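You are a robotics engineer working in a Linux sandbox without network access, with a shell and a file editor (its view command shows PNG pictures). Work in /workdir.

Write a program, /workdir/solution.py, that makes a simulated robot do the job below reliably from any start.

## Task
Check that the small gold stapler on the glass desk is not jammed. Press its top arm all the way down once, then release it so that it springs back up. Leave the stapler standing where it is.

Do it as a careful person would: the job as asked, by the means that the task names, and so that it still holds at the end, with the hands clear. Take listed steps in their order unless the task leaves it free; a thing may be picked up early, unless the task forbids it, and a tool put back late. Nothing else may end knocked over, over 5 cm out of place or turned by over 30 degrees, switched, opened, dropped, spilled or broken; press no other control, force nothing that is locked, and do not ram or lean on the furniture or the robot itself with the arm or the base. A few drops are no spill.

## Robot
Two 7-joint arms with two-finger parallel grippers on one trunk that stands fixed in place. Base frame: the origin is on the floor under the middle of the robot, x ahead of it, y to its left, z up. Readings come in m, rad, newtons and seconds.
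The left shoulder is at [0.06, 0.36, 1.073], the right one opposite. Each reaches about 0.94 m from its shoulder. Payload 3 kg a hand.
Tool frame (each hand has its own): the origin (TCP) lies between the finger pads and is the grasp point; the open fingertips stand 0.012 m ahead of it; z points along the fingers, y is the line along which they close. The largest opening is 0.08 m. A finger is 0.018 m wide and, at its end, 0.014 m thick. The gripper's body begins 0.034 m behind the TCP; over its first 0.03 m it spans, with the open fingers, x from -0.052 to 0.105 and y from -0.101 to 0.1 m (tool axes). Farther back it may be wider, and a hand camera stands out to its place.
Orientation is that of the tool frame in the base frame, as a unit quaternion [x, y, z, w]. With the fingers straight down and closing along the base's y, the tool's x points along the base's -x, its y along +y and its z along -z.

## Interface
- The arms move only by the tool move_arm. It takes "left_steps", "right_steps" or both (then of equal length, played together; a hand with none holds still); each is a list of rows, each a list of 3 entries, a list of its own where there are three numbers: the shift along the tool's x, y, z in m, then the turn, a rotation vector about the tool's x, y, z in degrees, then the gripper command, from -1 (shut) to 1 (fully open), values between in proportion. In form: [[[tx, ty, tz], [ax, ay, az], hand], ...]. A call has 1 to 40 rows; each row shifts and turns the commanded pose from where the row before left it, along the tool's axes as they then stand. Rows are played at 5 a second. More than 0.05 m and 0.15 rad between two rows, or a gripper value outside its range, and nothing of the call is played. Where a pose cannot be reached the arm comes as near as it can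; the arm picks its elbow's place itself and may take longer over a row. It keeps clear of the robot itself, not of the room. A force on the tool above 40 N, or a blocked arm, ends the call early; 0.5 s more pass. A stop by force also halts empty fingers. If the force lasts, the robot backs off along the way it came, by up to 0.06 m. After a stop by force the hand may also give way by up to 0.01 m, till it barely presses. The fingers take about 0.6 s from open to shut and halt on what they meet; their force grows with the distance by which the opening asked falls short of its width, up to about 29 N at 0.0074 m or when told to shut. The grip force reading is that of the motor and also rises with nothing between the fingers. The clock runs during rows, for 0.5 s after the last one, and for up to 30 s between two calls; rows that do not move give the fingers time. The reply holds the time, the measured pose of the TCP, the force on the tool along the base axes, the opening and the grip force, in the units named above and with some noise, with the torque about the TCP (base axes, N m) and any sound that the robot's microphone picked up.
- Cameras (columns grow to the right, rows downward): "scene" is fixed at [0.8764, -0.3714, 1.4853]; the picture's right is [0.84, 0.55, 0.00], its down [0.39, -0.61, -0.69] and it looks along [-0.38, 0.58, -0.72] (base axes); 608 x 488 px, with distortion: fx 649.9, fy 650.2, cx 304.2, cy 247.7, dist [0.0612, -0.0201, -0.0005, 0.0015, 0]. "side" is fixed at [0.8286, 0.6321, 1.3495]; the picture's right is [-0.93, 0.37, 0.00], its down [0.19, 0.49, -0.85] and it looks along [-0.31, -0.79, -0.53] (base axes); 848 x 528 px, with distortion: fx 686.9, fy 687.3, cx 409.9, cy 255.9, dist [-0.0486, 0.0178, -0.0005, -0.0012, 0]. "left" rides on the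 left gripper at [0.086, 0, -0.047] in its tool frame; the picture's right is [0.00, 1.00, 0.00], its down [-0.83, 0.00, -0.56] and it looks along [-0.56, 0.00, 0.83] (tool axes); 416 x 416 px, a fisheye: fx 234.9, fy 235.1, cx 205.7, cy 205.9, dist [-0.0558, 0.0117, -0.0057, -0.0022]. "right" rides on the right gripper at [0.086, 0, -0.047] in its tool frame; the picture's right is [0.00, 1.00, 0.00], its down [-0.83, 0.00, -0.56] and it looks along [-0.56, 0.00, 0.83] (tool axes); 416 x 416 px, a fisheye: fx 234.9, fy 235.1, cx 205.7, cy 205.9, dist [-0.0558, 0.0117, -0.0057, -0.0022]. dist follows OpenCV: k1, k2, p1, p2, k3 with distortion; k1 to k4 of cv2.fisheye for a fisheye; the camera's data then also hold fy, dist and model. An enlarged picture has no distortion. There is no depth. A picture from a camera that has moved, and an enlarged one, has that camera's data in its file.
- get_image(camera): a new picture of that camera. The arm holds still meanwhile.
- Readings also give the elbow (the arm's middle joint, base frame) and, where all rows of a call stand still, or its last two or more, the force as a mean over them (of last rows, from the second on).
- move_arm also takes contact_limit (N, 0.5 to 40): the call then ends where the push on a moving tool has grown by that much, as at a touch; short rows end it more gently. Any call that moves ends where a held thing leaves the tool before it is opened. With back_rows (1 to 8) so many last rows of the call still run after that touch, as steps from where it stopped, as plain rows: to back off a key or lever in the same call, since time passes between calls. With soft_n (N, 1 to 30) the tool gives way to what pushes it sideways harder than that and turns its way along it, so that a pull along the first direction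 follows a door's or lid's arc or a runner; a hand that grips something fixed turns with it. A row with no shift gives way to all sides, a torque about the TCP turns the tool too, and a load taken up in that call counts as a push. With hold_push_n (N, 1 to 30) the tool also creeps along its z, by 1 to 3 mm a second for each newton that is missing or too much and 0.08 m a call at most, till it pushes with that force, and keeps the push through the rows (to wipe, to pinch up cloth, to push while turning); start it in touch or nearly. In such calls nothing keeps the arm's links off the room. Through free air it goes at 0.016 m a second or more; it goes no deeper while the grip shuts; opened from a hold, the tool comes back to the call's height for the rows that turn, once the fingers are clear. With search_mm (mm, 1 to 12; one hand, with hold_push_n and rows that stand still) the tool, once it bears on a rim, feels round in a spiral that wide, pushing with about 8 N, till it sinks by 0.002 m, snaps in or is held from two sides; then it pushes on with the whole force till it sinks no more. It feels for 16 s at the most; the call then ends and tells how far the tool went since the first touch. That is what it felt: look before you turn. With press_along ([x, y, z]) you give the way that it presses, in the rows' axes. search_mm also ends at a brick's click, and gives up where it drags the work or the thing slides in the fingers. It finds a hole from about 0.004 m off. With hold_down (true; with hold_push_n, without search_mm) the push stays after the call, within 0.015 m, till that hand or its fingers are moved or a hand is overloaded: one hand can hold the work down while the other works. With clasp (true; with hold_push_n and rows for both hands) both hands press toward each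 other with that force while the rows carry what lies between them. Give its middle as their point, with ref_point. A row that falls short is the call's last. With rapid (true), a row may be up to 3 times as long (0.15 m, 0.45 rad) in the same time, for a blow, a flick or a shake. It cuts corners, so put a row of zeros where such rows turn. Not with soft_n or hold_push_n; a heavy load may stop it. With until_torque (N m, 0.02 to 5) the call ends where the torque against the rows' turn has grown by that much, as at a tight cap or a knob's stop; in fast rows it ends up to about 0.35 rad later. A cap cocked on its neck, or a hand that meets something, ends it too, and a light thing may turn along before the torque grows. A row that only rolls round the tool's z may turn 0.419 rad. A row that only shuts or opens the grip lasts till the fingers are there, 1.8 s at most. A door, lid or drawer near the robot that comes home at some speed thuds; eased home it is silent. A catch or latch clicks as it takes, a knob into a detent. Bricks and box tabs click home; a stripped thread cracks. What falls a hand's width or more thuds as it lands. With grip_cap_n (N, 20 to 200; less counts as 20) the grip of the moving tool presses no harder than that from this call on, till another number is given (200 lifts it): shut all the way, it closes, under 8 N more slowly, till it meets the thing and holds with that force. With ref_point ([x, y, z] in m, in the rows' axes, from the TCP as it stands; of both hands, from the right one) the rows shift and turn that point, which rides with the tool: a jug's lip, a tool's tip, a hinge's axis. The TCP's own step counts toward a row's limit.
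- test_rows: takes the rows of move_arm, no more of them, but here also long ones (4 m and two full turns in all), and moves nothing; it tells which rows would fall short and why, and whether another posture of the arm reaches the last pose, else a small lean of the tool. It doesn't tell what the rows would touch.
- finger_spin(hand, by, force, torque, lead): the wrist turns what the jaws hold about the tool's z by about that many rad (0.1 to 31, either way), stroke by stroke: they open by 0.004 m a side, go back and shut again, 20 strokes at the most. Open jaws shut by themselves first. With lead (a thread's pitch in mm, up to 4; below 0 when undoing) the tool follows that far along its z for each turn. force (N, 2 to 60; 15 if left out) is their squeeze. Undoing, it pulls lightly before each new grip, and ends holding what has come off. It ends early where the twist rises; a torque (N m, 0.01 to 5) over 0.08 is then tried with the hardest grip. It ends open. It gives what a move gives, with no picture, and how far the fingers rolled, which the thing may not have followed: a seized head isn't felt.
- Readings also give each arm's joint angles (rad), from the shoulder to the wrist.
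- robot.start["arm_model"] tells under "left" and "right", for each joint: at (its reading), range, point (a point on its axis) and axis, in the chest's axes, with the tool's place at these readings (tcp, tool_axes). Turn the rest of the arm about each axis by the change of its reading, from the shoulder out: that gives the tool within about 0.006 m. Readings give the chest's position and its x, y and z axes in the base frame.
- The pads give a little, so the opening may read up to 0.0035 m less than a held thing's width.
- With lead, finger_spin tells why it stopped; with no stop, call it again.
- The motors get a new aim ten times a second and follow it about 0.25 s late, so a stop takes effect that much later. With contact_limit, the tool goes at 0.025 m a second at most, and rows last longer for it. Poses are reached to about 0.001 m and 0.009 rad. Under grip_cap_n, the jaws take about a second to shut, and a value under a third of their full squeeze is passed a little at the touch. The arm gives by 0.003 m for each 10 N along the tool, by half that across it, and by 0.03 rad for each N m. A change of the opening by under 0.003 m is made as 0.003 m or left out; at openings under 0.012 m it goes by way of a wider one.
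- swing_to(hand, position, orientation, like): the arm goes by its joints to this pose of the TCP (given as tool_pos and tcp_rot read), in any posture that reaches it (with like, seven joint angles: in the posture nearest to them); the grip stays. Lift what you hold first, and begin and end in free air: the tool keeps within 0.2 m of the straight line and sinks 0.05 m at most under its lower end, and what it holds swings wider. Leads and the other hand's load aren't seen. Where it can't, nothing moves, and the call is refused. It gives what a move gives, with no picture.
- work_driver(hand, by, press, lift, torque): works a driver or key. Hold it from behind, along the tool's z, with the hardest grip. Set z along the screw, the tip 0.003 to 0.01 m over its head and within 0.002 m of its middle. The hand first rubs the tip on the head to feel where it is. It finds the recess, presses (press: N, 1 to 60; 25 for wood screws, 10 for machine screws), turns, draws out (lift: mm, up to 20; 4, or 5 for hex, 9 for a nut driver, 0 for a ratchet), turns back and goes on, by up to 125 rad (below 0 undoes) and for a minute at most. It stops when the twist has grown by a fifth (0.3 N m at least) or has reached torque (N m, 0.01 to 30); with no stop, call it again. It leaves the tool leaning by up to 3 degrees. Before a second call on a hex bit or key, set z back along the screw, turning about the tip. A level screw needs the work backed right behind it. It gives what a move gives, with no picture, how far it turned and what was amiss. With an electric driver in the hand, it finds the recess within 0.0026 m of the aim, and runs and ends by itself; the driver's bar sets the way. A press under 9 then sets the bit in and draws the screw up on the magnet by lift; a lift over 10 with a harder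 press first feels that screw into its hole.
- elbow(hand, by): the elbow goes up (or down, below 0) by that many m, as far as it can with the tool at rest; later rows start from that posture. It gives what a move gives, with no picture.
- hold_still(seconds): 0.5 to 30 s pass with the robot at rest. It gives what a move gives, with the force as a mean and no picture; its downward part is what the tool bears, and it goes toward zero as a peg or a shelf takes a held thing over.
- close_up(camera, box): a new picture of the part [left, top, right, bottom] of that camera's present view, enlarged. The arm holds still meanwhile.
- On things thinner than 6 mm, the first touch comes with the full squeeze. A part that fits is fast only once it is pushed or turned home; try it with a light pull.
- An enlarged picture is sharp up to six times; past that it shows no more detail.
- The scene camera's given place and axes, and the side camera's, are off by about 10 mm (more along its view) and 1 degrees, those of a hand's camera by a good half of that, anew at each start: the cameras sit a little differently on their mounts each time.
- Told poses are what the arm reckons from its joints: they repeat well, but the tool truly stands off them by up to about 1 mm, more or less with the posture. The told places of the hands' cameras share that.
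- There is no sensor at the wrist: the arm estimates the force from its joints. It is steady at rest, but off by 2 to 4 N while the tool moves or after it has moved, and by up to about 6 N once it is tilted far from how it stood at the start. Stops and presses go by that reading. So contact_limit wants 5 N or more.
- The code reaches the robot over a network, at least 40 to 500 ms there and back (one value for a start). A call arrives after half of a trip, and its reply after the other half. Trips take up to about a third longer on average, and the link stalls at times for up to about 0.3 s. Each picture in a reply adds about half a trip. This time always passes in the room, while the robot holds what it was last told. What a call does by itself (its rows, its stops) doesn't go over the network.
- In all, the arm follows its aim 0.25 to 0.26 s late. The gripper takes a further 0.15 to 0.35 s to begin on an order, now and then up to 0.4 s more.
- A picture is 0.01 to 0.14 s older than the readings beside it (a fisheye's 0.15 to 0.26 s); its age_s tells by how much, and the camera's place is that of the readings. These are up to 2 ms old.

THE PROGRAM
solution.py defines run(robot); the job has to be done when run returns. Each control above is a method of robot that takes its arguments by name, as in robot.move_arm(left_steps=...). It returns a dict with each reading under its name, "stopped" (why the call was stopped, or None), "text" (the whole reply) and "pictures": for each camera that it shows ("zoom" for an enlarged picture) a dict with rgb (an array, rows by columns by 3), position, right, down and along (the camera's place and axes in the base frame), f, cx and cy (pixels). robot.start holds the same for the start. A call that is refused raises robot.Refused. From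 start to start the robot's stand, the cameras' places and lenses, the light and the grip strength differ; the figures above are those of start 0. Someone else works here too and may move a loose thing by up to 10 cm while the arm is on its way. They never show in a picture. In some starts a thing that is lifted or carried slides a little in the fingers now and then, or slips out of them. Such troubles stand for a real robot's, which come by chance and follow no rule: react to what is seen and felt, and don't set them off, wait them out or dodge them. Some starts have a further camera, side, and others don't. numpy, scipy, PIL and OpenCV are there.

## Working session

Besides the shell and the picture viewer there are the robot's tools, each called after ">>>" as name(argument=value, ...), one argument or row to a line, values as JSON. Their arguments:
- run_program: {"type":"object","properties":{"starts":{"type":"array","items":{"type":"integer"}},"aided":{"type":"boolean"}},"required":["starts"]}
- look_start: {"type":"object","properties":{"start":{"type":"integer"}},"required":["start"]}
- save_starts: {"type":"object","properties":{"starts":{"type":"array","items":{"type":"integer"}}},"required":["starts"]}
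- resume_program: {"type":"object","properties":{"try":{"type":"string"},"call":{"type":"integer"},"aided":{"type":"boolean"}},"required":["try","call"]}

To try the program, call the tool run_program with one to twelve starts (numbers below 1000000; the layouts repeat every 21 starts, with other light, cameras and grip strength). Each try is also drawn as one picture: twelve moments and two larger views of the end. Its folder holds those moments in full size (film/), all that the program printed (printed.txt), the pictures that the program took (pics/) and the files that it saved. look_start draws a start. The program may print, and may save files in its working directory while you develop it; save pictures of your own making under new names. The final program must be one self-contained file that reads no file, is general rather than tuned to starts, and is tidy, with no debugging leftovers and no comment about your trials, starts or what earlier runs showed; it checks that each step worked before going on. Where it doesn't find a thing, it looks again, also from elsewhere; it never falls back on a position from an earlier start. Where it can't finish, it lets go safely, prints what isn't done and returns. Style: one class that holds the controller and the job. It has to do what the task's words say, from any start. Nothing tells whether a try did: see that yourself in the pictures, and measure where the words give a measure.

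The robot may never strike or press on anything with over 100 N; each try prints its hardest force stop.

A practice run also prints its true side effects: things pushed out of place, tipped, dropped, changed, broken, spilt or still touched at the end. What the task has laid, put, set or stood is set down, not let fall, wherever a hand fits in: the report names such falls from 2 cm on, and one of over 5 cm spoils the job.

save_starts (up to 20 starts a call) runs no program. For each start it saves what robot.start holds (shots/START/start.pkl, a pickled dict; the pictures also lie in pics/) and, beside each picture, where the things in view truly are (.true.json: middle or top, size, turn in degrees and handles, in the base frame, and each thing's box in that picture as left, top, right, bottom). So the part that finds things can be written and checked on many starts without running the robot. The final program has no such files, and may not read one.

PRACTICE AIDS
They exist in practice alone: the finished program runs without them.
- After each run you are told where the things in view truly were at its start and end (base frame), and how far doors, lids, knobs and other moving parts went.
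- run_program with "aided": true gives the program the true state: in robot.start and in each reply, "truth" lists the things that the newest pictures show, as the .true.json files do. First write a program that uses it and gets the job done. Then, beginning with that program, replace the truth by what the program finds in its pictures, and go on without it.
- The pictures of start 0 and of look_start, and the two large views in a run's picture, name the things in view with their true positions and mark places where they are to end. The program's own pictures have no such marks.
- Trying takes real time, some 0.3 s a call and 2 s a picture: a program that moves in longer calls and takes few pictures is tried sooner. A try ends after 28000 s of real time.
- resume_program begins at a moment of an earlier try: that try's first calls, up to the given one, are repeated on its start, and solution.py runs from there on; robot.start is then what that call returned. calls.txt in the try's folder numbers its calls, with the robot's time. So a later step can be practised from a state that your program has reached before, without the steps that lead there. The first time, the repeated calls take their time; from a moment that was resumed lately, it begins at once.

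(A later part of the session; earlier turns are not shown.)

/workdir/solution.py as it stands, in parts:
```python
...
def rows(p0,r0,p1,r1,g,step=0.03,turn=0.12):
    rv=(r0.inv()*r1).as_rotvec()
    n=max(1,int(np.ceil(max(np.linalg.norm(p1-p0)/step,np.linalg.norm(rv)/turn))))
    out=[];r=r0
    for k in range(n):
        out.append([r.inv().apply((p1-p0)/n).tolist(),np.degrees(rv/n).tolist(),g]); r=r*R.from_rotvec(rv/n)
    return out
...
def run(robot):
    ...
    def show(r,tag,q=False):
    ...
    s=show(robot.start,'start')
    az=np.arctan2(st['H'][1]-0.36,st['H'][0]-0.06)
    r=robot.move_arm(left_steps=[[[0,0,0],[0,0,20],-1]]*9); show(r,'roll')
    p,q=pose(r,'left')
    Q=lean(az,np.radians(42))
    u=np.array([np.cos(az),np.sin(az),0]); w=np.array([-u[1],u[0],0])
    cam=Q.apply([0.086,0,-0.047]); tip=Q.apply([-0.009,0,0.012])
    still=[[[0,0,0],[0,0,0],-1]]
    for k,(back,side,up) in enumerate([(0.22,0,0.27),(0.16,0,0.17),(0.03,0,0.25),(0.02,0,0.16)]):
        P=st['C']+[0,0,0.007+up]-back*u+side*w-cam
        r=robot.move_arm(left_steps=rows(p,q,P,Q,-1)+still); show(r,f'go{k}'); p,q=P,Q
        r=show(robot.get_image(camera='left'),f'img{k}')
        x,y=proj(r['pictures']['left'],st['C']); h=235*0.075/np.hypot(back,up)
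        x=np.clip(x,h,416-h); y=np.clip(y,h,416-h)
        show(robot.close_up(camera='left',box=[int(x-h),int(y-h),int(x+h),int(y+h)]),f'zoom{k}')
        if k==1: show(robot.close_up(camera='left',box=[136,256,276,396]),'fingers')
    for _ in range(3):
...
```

View /workdir/dev/m.png

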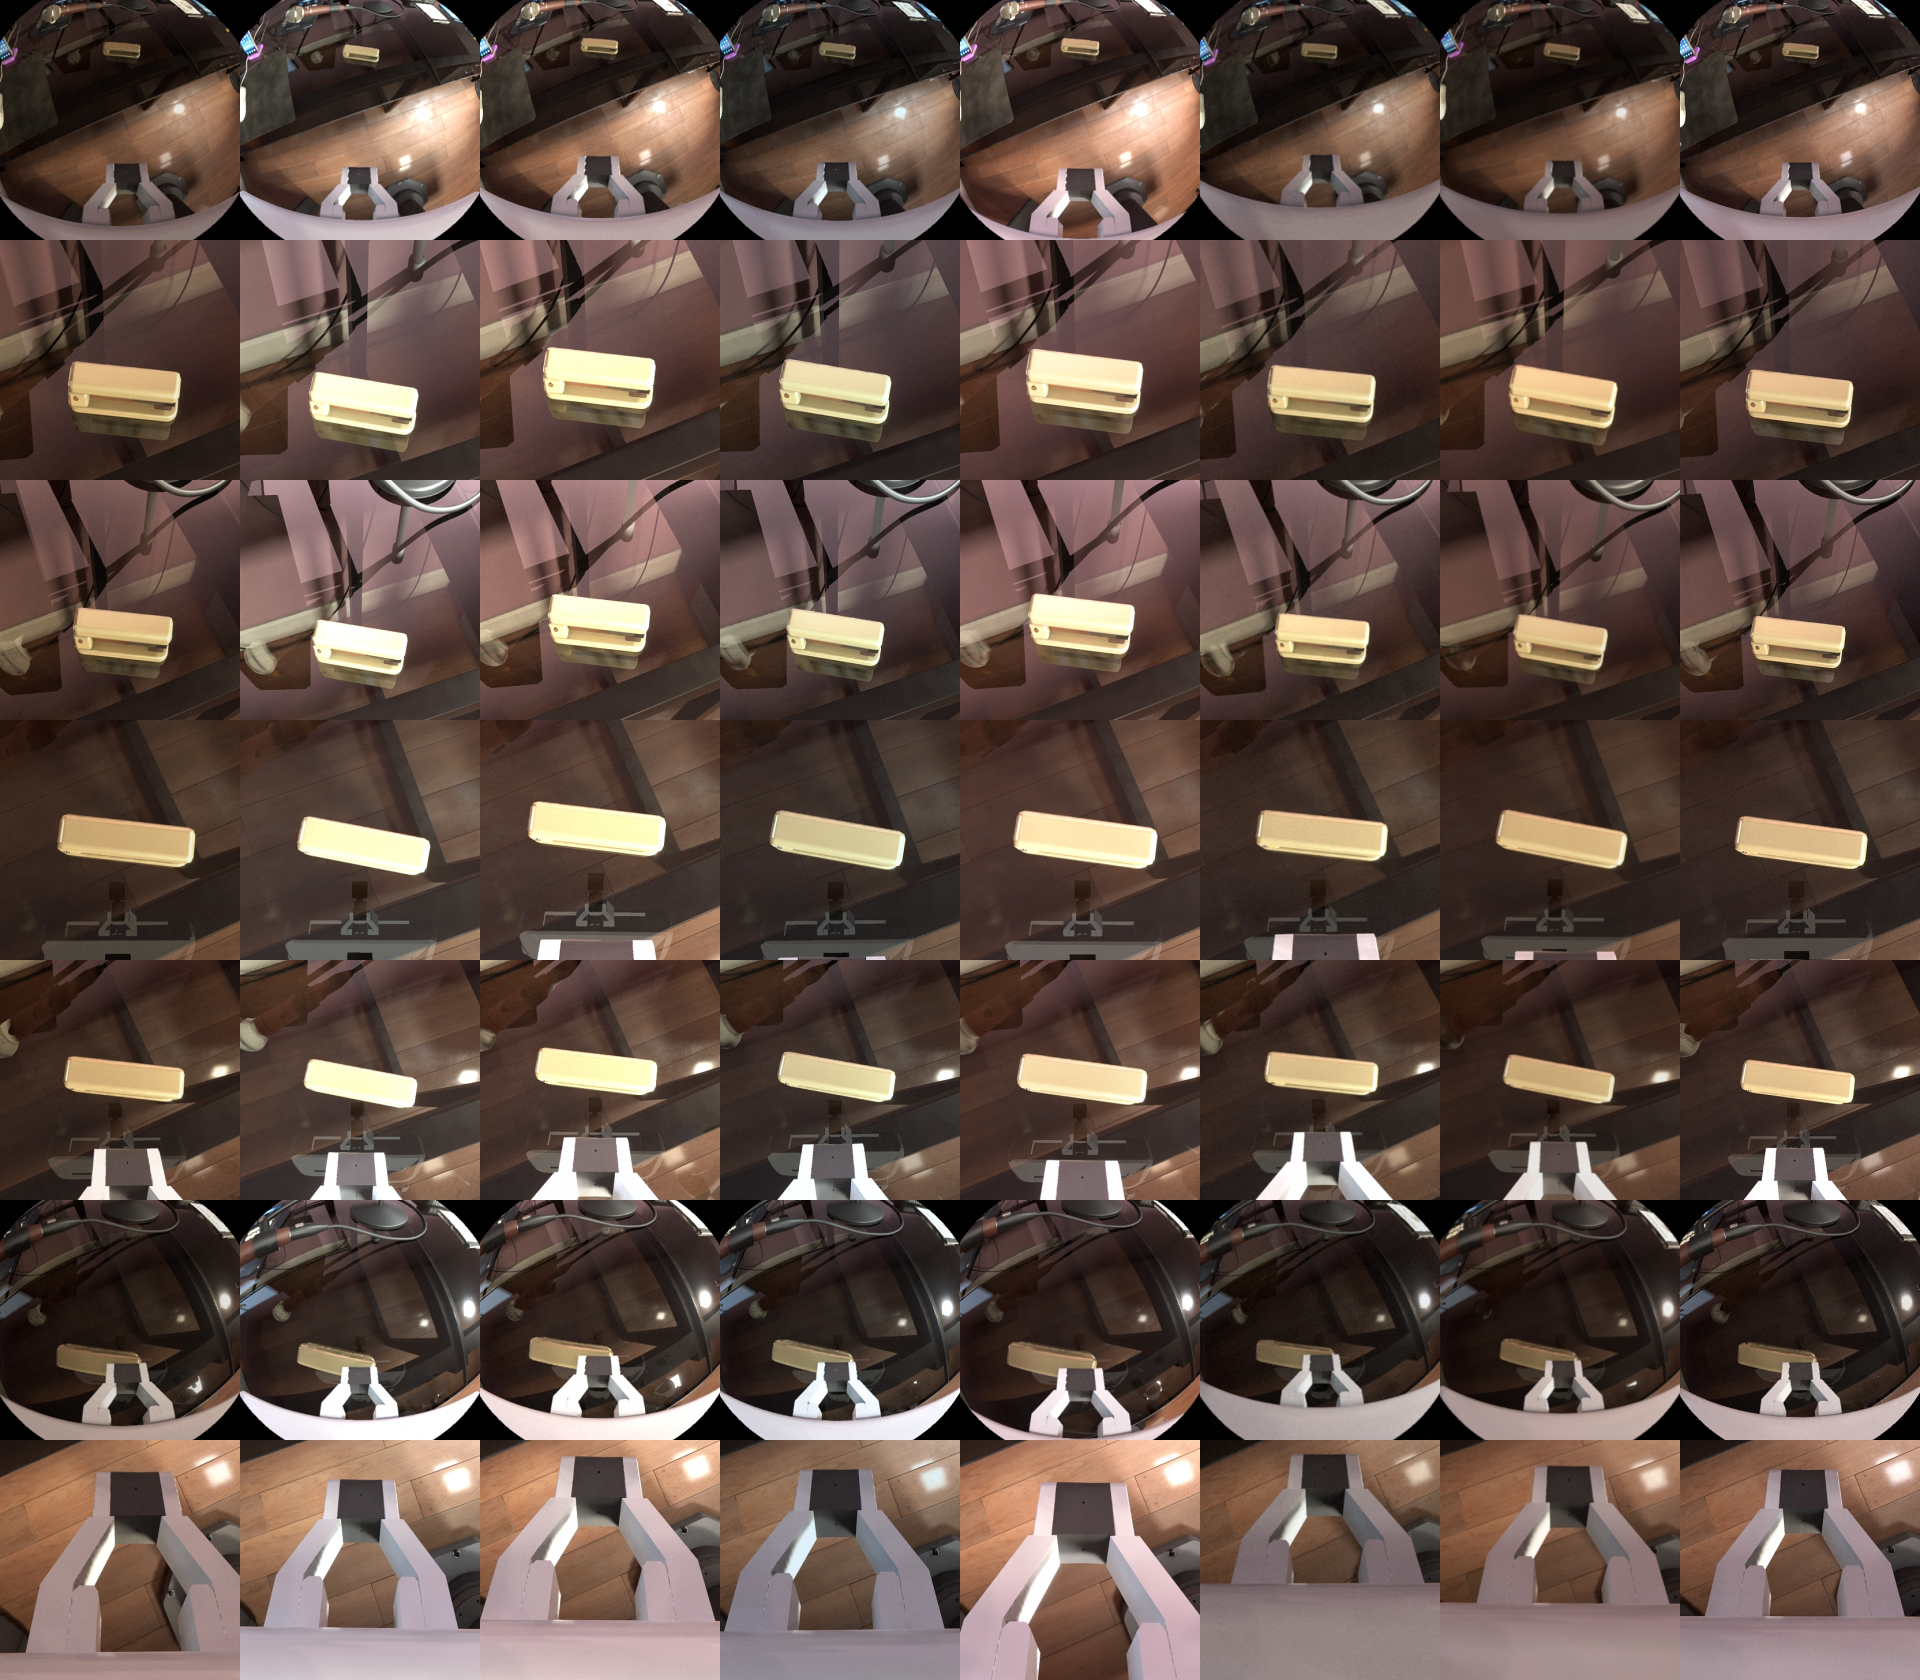

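```bash
cd /workdir; cp solution.py dev/collect1.py; python3 - <<'E'
s=open('dev/collect1.py').read()
i=s.index("    for k,(back,side,up)")
s=s[:i]+'''
    sp=s['pictures']['scene']; d=st['H']-[0,0,0.012]-sp['position']
    x=sp['cx']+sp['f']*d@sp['right']/(d@sp['along'])+15; y=sp['cy']+sp['f']*d@sp['down']/(d@sp['along'])
    box=[int(x-50),int(min(y-40,408)),int(x+50),int(min(y+40,488))]
    show(robot.close_up(camera='scene',box=box),'z0')
    H=st['H']+0.014*np.array([-0.5,-0.866,0])
    for P in (H+[0,0,0.12]-tip,H+[0,0,0.003]-tip):
        r=robot.move_arm(left_steps=rows(p,q,P,Q,-1,step=0.02)+still); show(r,'hover'); p,q=P,Q
    for k in range(16):
        P=p+[0,0,-0.003]
        r=robot.move_arm(left_steps=rows(p,q,P,Q,-1)+still*2); show(r,f'step {P[2]:.4f}',k>5); p=P
        if 'sound' in r['text'] or 'heard' in r['text']: print(r['text'])
        if r['stopped'] or abs(r['left_wrist_force'][2])>35.5: break
    show(robot.close_up(camera='scene',box=box),'z1')
    r=robot.move_arm(left_steps=rows(p,q,p+[0,0,0.1],Q,-1,step=0.005)+still); show(r,'up',1)
    show(robot.close_up(camera='scene',box=box),'z2')
    pickle.dump(log,open('log.pkl','wb'))
'''
open('solution.py','w').write(s)
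E
```

```text
(no output)
```

>>> run_program(
  starts=[16],
  aided=true,
)

```text
start 16: the program ran to its end; ended at 29 s after 20 calls; force stops 0; side effects: none; picture: runs/004_start16/film.png
truly, at the start (base frame, m): stapler arm middle [0.889, 0.049, 0.786], turned to -0.0 degrees (shut 0.0, open 5.0); mouse mat middle [0.908, 0.423, 0.761], turned -90.0 degrees; computer mouse middle [0.913, 0.491, 0.783], turned -93.0 degrees; mouse menu button middle [0.945, 0.472, 0.787], slid to -0.0 (shut 0.0, open 0.001); small stapler middle [0.89, 0.05, 0.771], turned -30.0 degrees; microphone grille middle [1.033, 0.186, 0.881], turned -176.0 degrees
truly, at the end (base frame, m): stapler arm middle [0.889, 0.048, 0.786], turned to -0.0 degrees (shut 0.0, open 5.0); small stapler middle [0.89, 0.05, 0.771], turned -30.0 degrees; microphone plug release tab middle [1.043, 0.037, 0.844], slid to -0.0 (shut 0.0, open 0.002); microphone plug middle [1.043, 0.029, 0.831], turned -176.0 degrees; microphone middle [1.037, 0.121, 0.86], turned -176.0 degrees; microphone arm middle [1.108, -0.024, 0.862], turned to 0.0 degrees (shut 0.0, open 120.0); microphone grille middle [1.033, 0.186, 0.881], turned -176.0 degrees; microphone stand middle [1.135, -0.11, 0.806], turned -90.0 degrees; microphone cord middle [1.21, -0.079, 0.769]; recording controller middle [1.207, 0.197, 0.777], turned -111.0 degrees; level fader middle [1.183, 0.265, 0.784], slid to 0.008 (shut 0.0, open 0.1); mouse mat middle [0.908, 0.423, 0.761], turned -90.0 degrees; gain knob middle [1.265, 0.185, 0.796], turned to 20.0 degrees (shut 0.0, open 270.0); cd case middle [1.085, -0.37, 0.765], turned -87.0 degrees
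truly, parts that move: stapler arm turns from 0 (shut) to 5 (open) degrees: -0 at the start, -0 to 4.6 on the way, -0 at the end; mouse menu button slides from 0 (shut) to 1 (open) mm: -0 at the start, -0 to -0 on the way, -0 at the end; microphone plug release tab slides from 0 (shut) to 2 (open) mm: -0 at the start, -0 to -0 on the way, -0 at the end; microphone arm turns from 0 (shut) to 120 (open) degrees: 0 at the start, 0 to 0 on the way, 0 at the end; level fader slides from 0 (shut) to 100 (open) mm: 8 at the start, 8 to 8 on the way, 8 at the end; gain knob turns from 0 (shut) to 270 (open) degrees: 20 at the start, 20 to 20 on the way, 20 at the end; cd case lid turns from 0 (shut) to 175 (open) degrees: -0 at the start, -0 to -0 on the way, -0 at the end
step 0.7899 None [0.8698, 0.011, 0.8018] [-3.76, -1.25, 14.26] 4.6 [0.891 0.048 0.783]
step 0.7869 None [0.8698, 0.0109, 0.8017] [-2.92, -1.07, 17.79] 4.6 [0.891 0.048 0.783]
step 0.7839 None [0.8702, 0.0107, 0.8016] [-4.59, -0.42, 21.65] 4.6 [0.891 0.047 0.783]
step 0.7809 None [0.8709, 0.0104, 0.8016] [-4.51, -0.78, 25.18] 4.6 [0.892 0.047 0.783]
step 0.7779 None [0.8718, 0.0101, 0.8015] [-5.79, 0.01, 29.88] 4.6 [0.893 0.047 0.783]
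step 0.7749 None [0.8722, 0.01, 0.8014] [-6.42, -0.3, 33.85] 4.6 [0.893 0.047 0.783]
step 0.7719 None [0.8727, 0.0099, 0.8013] [-6.77, 1.02, 37.63] 4.6 [0.894 0.047 0.783]
MOVED up 29.1 [0.894 0.047 0.783] [0.889, 0.048, 0.786] [0.87, -0.5, 0.0] [0.868, 0.0113, 0.8713]
up None [0.868, 0.0113, 0.8713] None -0.0 [0.889 0.048 0.786]
```

```bash
cd /workdir/runs/004_start16/pics; python3 -c "
import cv2, numpy as np, glob
cv2.imwrite('/workdir/dev/m.png',np.hstack([cv2.imread(n)[:480] for n in sorted(glob.glob('*zoom.png'))]))"
```

```text
(no output)
```

View /workdir/dev/m.png

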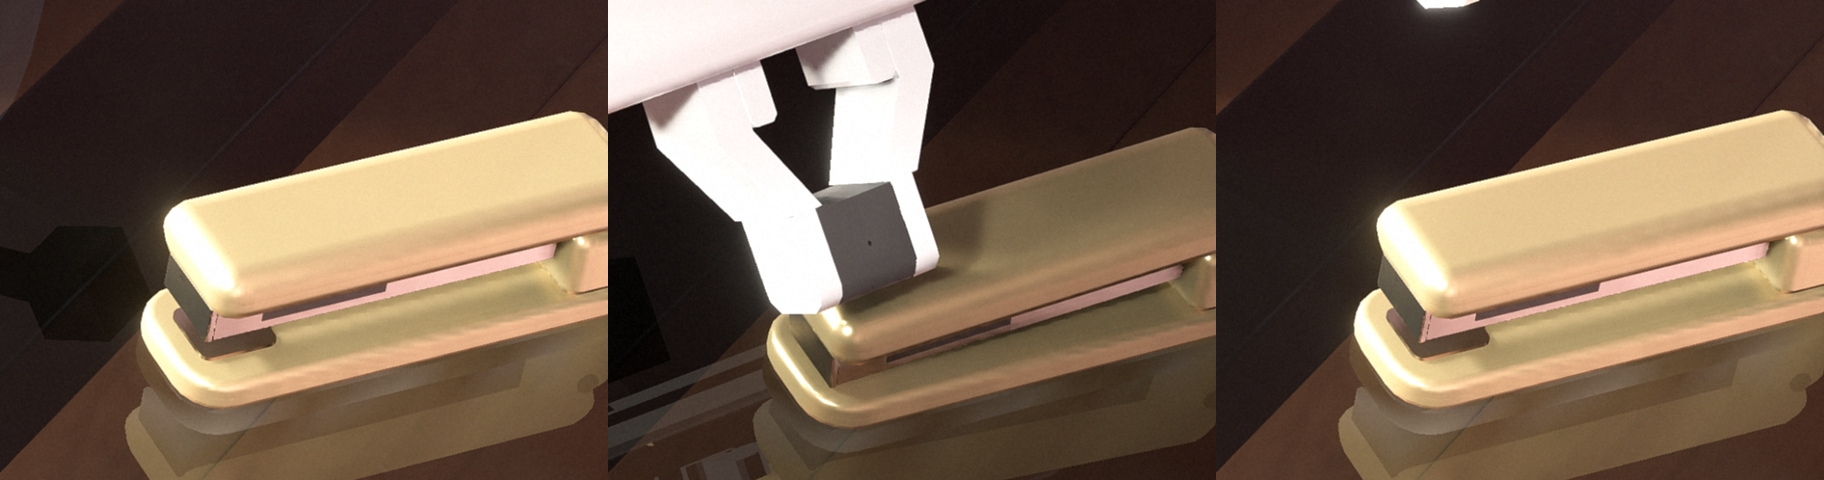

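```bash
cd /workdir; cat > dev/gold.py <<'E'
import pickle, sys, cv2, numpy as np, glob
def gold(rgb):
    r,g,b=[cv2.GaussianBlur(rgb[:,:,k].astype(np.float32),(0,0),0.8) for k in range(3)]
    return (g-b)-0.6*(r-g)
ims=[]
for f in sorted(glob.glob('runs/003_*'))[:8]:
    log=dict(pickle.load(open(f+'/log.pkl','rb')))
    col=[]
    for t,c in (('start','scene'),('start','side'),('img0','left'),('zoom0','zoom'),('zoom3','zoom'),('img_hover','left')):
        g=gold(log[t]['pictures'][c]['rgb'])
        col.append(cv2.resize(cv2.applyColorMap(np.clip((g+20)*255/100,0,255).astype(np.uint8),cv2.COLORMAP_TURBO),(240,240),interpolation=cv2.INTER_AREA))
    ims.append(np.vstack(col))
cv2.imwrite('dev/m.png',np.hstack(ims))
E
python3 dev/gold.py
```

```text
(no output)
```

View /workdir/dev/m.png

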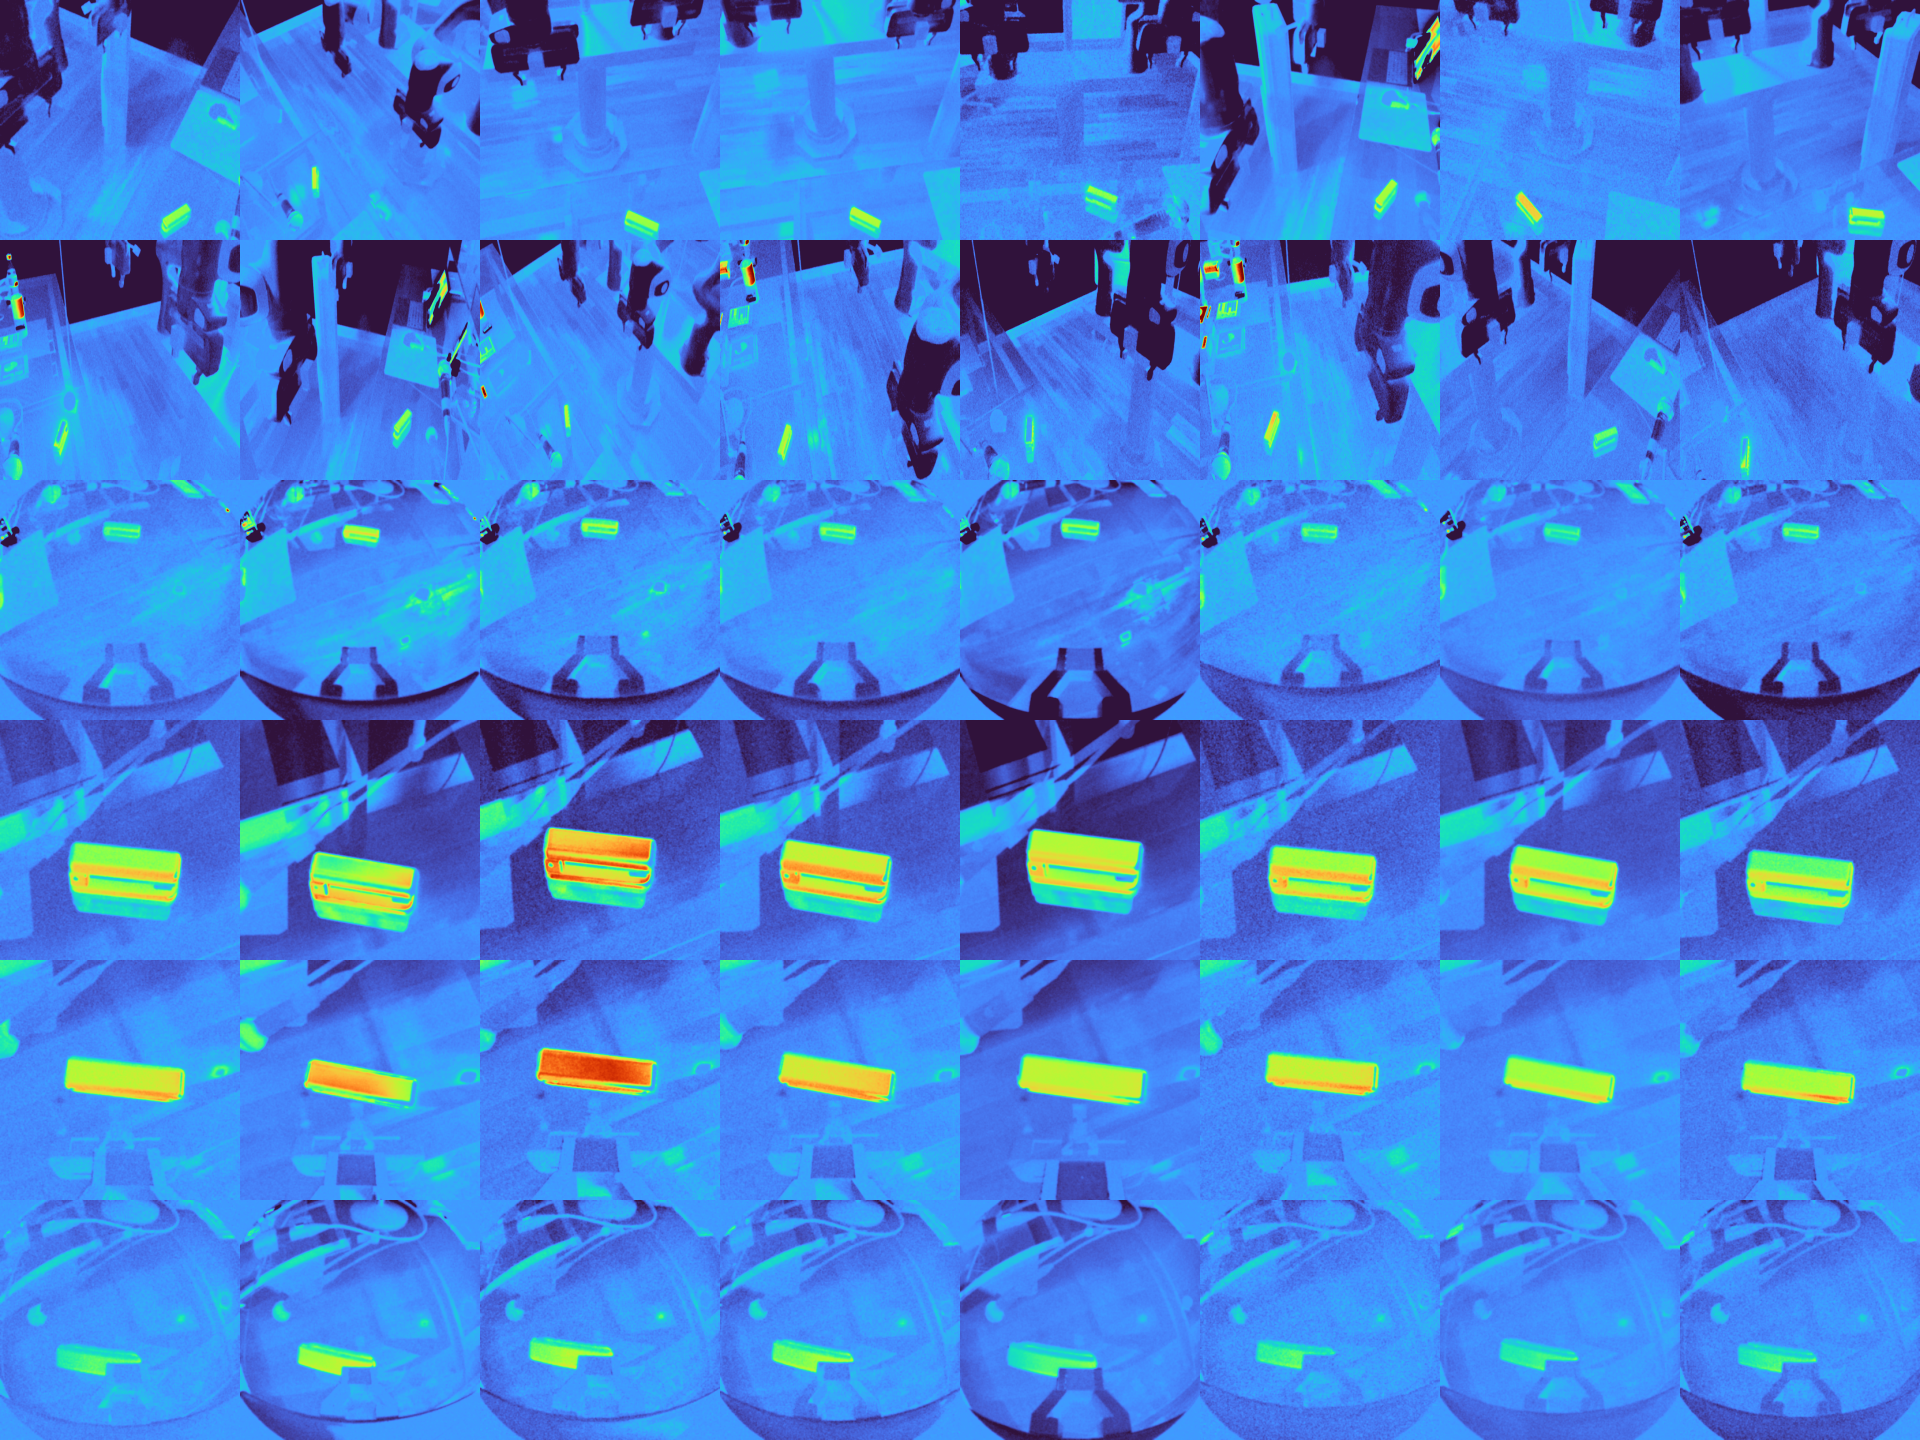

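```bash
cd /workdir; cat > dev/shape.py <<'E'
import pickle, sys, cv2, numpy as np, glob
from scipy.optimize import least_squares
from scipy.spatial.transform import Rotation as R
def gold(rgb):
    r,g,b=[cv2.GaussianBlur(rgb[:,:,k].astype(np.float32),(0,0),0.8) for k in range(3)]
    return (g-b)-0.6*(r-g)
def outline(v):
    G=gold(v['rgb']); g=v['rgb'][:,:,1].astype(np.float32)
    n,l,s,c=cv2.connectedComponentsWithStats(((G>20)&(g>120)).astype(np.uint8))
    k=1+np.argmax(s[1:,4]); m=(l==k).astype(np.uint8)
    near=cv2.dilate(m,np.ones((15,15),np.uint8))>0
    ring=(cv2.dilate(m,np.ones((25,25),np.uint8))>0)&~near
    t=0.5*(np.median(g[m>0])+np.median(g[ring]))
    n,l,s,c=cv2.connectedComponentsWithStats(((g>t)&near).astype(np.uint8))
    k=1+np.argmax(s[1:,4])
    pts=cv2.convexHull(cv2.findNonZero((l==k).astype(np.uint8)))[:,0].astype(float)
    return pts
ang=np.linspace(0,2*np.pi,72,endpoint=False); D=np.array([np.cos(ang),np.sin(ang)])
def model(s):
    L0,L1,W,zt,slope,r,bl,bw,br,bz=s
    a=np.linspace(0,np.pi/2,7); e=np.radians([-60,-30,0,22,45,68,90])
    A,E=[x.ravel() for x in np.meshgrid(a,e)]
    pts=[]
    for su,L in ((1,L0),(-1,L1)):
        for sw in (1,-1):
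            u=su*(L-r+r*np.cos(A)*np.cos(E)); w=sw*(W-r+r*np.sin(A)*np.cos(E)); z=zt-r+r*np.sin(E)+slope*(u-0.033)
            pts.append(np.c_[u,w,z])
            for z in (0.001,bz): pts.append(np.c_[su*(bl-br+br*np.cos(a)),sw*(bw-br+br*np.sin(a)),np.full(len(a),z)])
    return np.vstack(pts)
data=[]
for f in sorted(glob.glob('runs/003_*')):
    log=dict(pickle.load(open(f+'/log.pkl','rb')))
    b=[t for t in log['zoom2']['truth'] if t['name']=='small stapler'][0]
    Q=R.from_quat(log['go2']['left_tcp_rot'])
    data.append((f,np.array(b['centre'])*[1,1,0]+[0,0,0.76],Q,[(log[f'zoom{k}']['pictures']['zoom'],outline(log[f'zoom{k}']['pictures']['zoom'])) for k in range(4)]))
Rs=R.from_euler('z',-120,degrees=True)
def res(x):
    M=Rs.apply(model(x[:10]/1000)); out=[]
    for i,(f,C,Q,vs) in enumerate(data):
        o=x[10+6*i:16+6*i]
        for v,pts in vs:
            A=np.array([v['right'],v['down'],v['along']]); A=R.from_rotvec(Q.apply(np.radians(o[3:]))).apply(A)
            c=(M+C-v['position']-Q.apply(o[:3]/1000))@A.T
            uv=c[:,:2]/c[:,2:]*v['f']+[v['cx'],v['cy']]
            out.append((uv@D).max(0)-(pts@D).max(0)-0.3)
        out.append(o[:3]/6*2); out.append(o[3:]/0.5*2)
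    out.append([(x[3]-33.2)*20])
    return np.concatenate(out)
x0=np.r_[47,46,12.5,33.2,20,3.5,49,13.5,7,4,np.zeros(6*len(data))]
s=least_squares(res,x0,loss='soft_l1',f_scale=0.7,diff_step=None,max_nfev=40)
np.set_printoptions(precision=2,suppress=True)
print(s.x[:10], np.sqrt(np.mean(s.fun**2)),np.abs(s.fun).max()); print(s.x[10:].reshape(-1,6))
pickle.dump(s.x,open('dev/shape.pkl','wb'))
# fingers
ims=[]
for i,(f,C,Q,vs) in enumerate(data):
    log=dict(pickle.load(open(f+'/log.pkl','rb'))); v=log['fingers']['pictures']['zoom']; o=s.x[10+6*i:16+6*i]
    P=np.array(log['go1']['left_tool_pos']); Q=R.from_quat(log['go1']['left_tcp_rot'])
    y,z=np.meshgrid(np.linspace(-0.025,0.025,401),np.linspace(0.02,-0.03,401))
    X=P+Q.apply(np.c_[np.full(y.size,0.009),y.ravel(),z.ravel()])
    A=np.array([v['right'],v['down'],v['along']]); A=R.from_rotvec(Q.apply(np.radians(o[3:]))).apply(A)
    c=(X-v['position']-Q.apply(o[:3]/1000))@A.T
    uv=(c[:,:2]/c[:,2:]*v['f']+[v['cx'],v['cy']]).astype(np.float32).reshape(401,401,2)
    im=cv2.remap(v['rgb'][:,:,::-1].copy(),uv,None,cv2.INTER_LINEAR)
    for k in range(0,401,40): im[k,::4]=(0,255,0); im[::4,k]=(0,255,0)
    ims.append(im)
cv2.imwrite('dev/m.png',np.vstack([np.hstack(ims[:4]),np.hstack(ims[4:])]))
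E
time python3 dev/shape.py
```

```text
[46.35 45.97 12.58 32.78 -0.12  4.88 48.55 13.48  8.86 13.96] 1.8592784748325022 31.04296525851475
[[ -3.49  -6.6    2.49  -0.37   0.4   -0.11]
 [  7.52   0.9   -4.56   0.72   0.25   0.62]
 [ -6.42   0.54   0.04   0.19  -0.62  -0.71]
 [ -1.69   0.75  -1.63  -0.49   0.37   0.57]
 [ -8.61  -0.39  10.3    0.6    0.16   0.34]
 [ -0.6   -2.81 -10.1   -0.11   0.51  -0.04]
 [  4.64  -1.79  -6.04   0.39  -0.07  -0.22]
 [  6.37  -0.1   -4.21   0.14  -0.19   0.49]]
real	0m4.701s
user	0m8.318s
sys	0m0.144s
```

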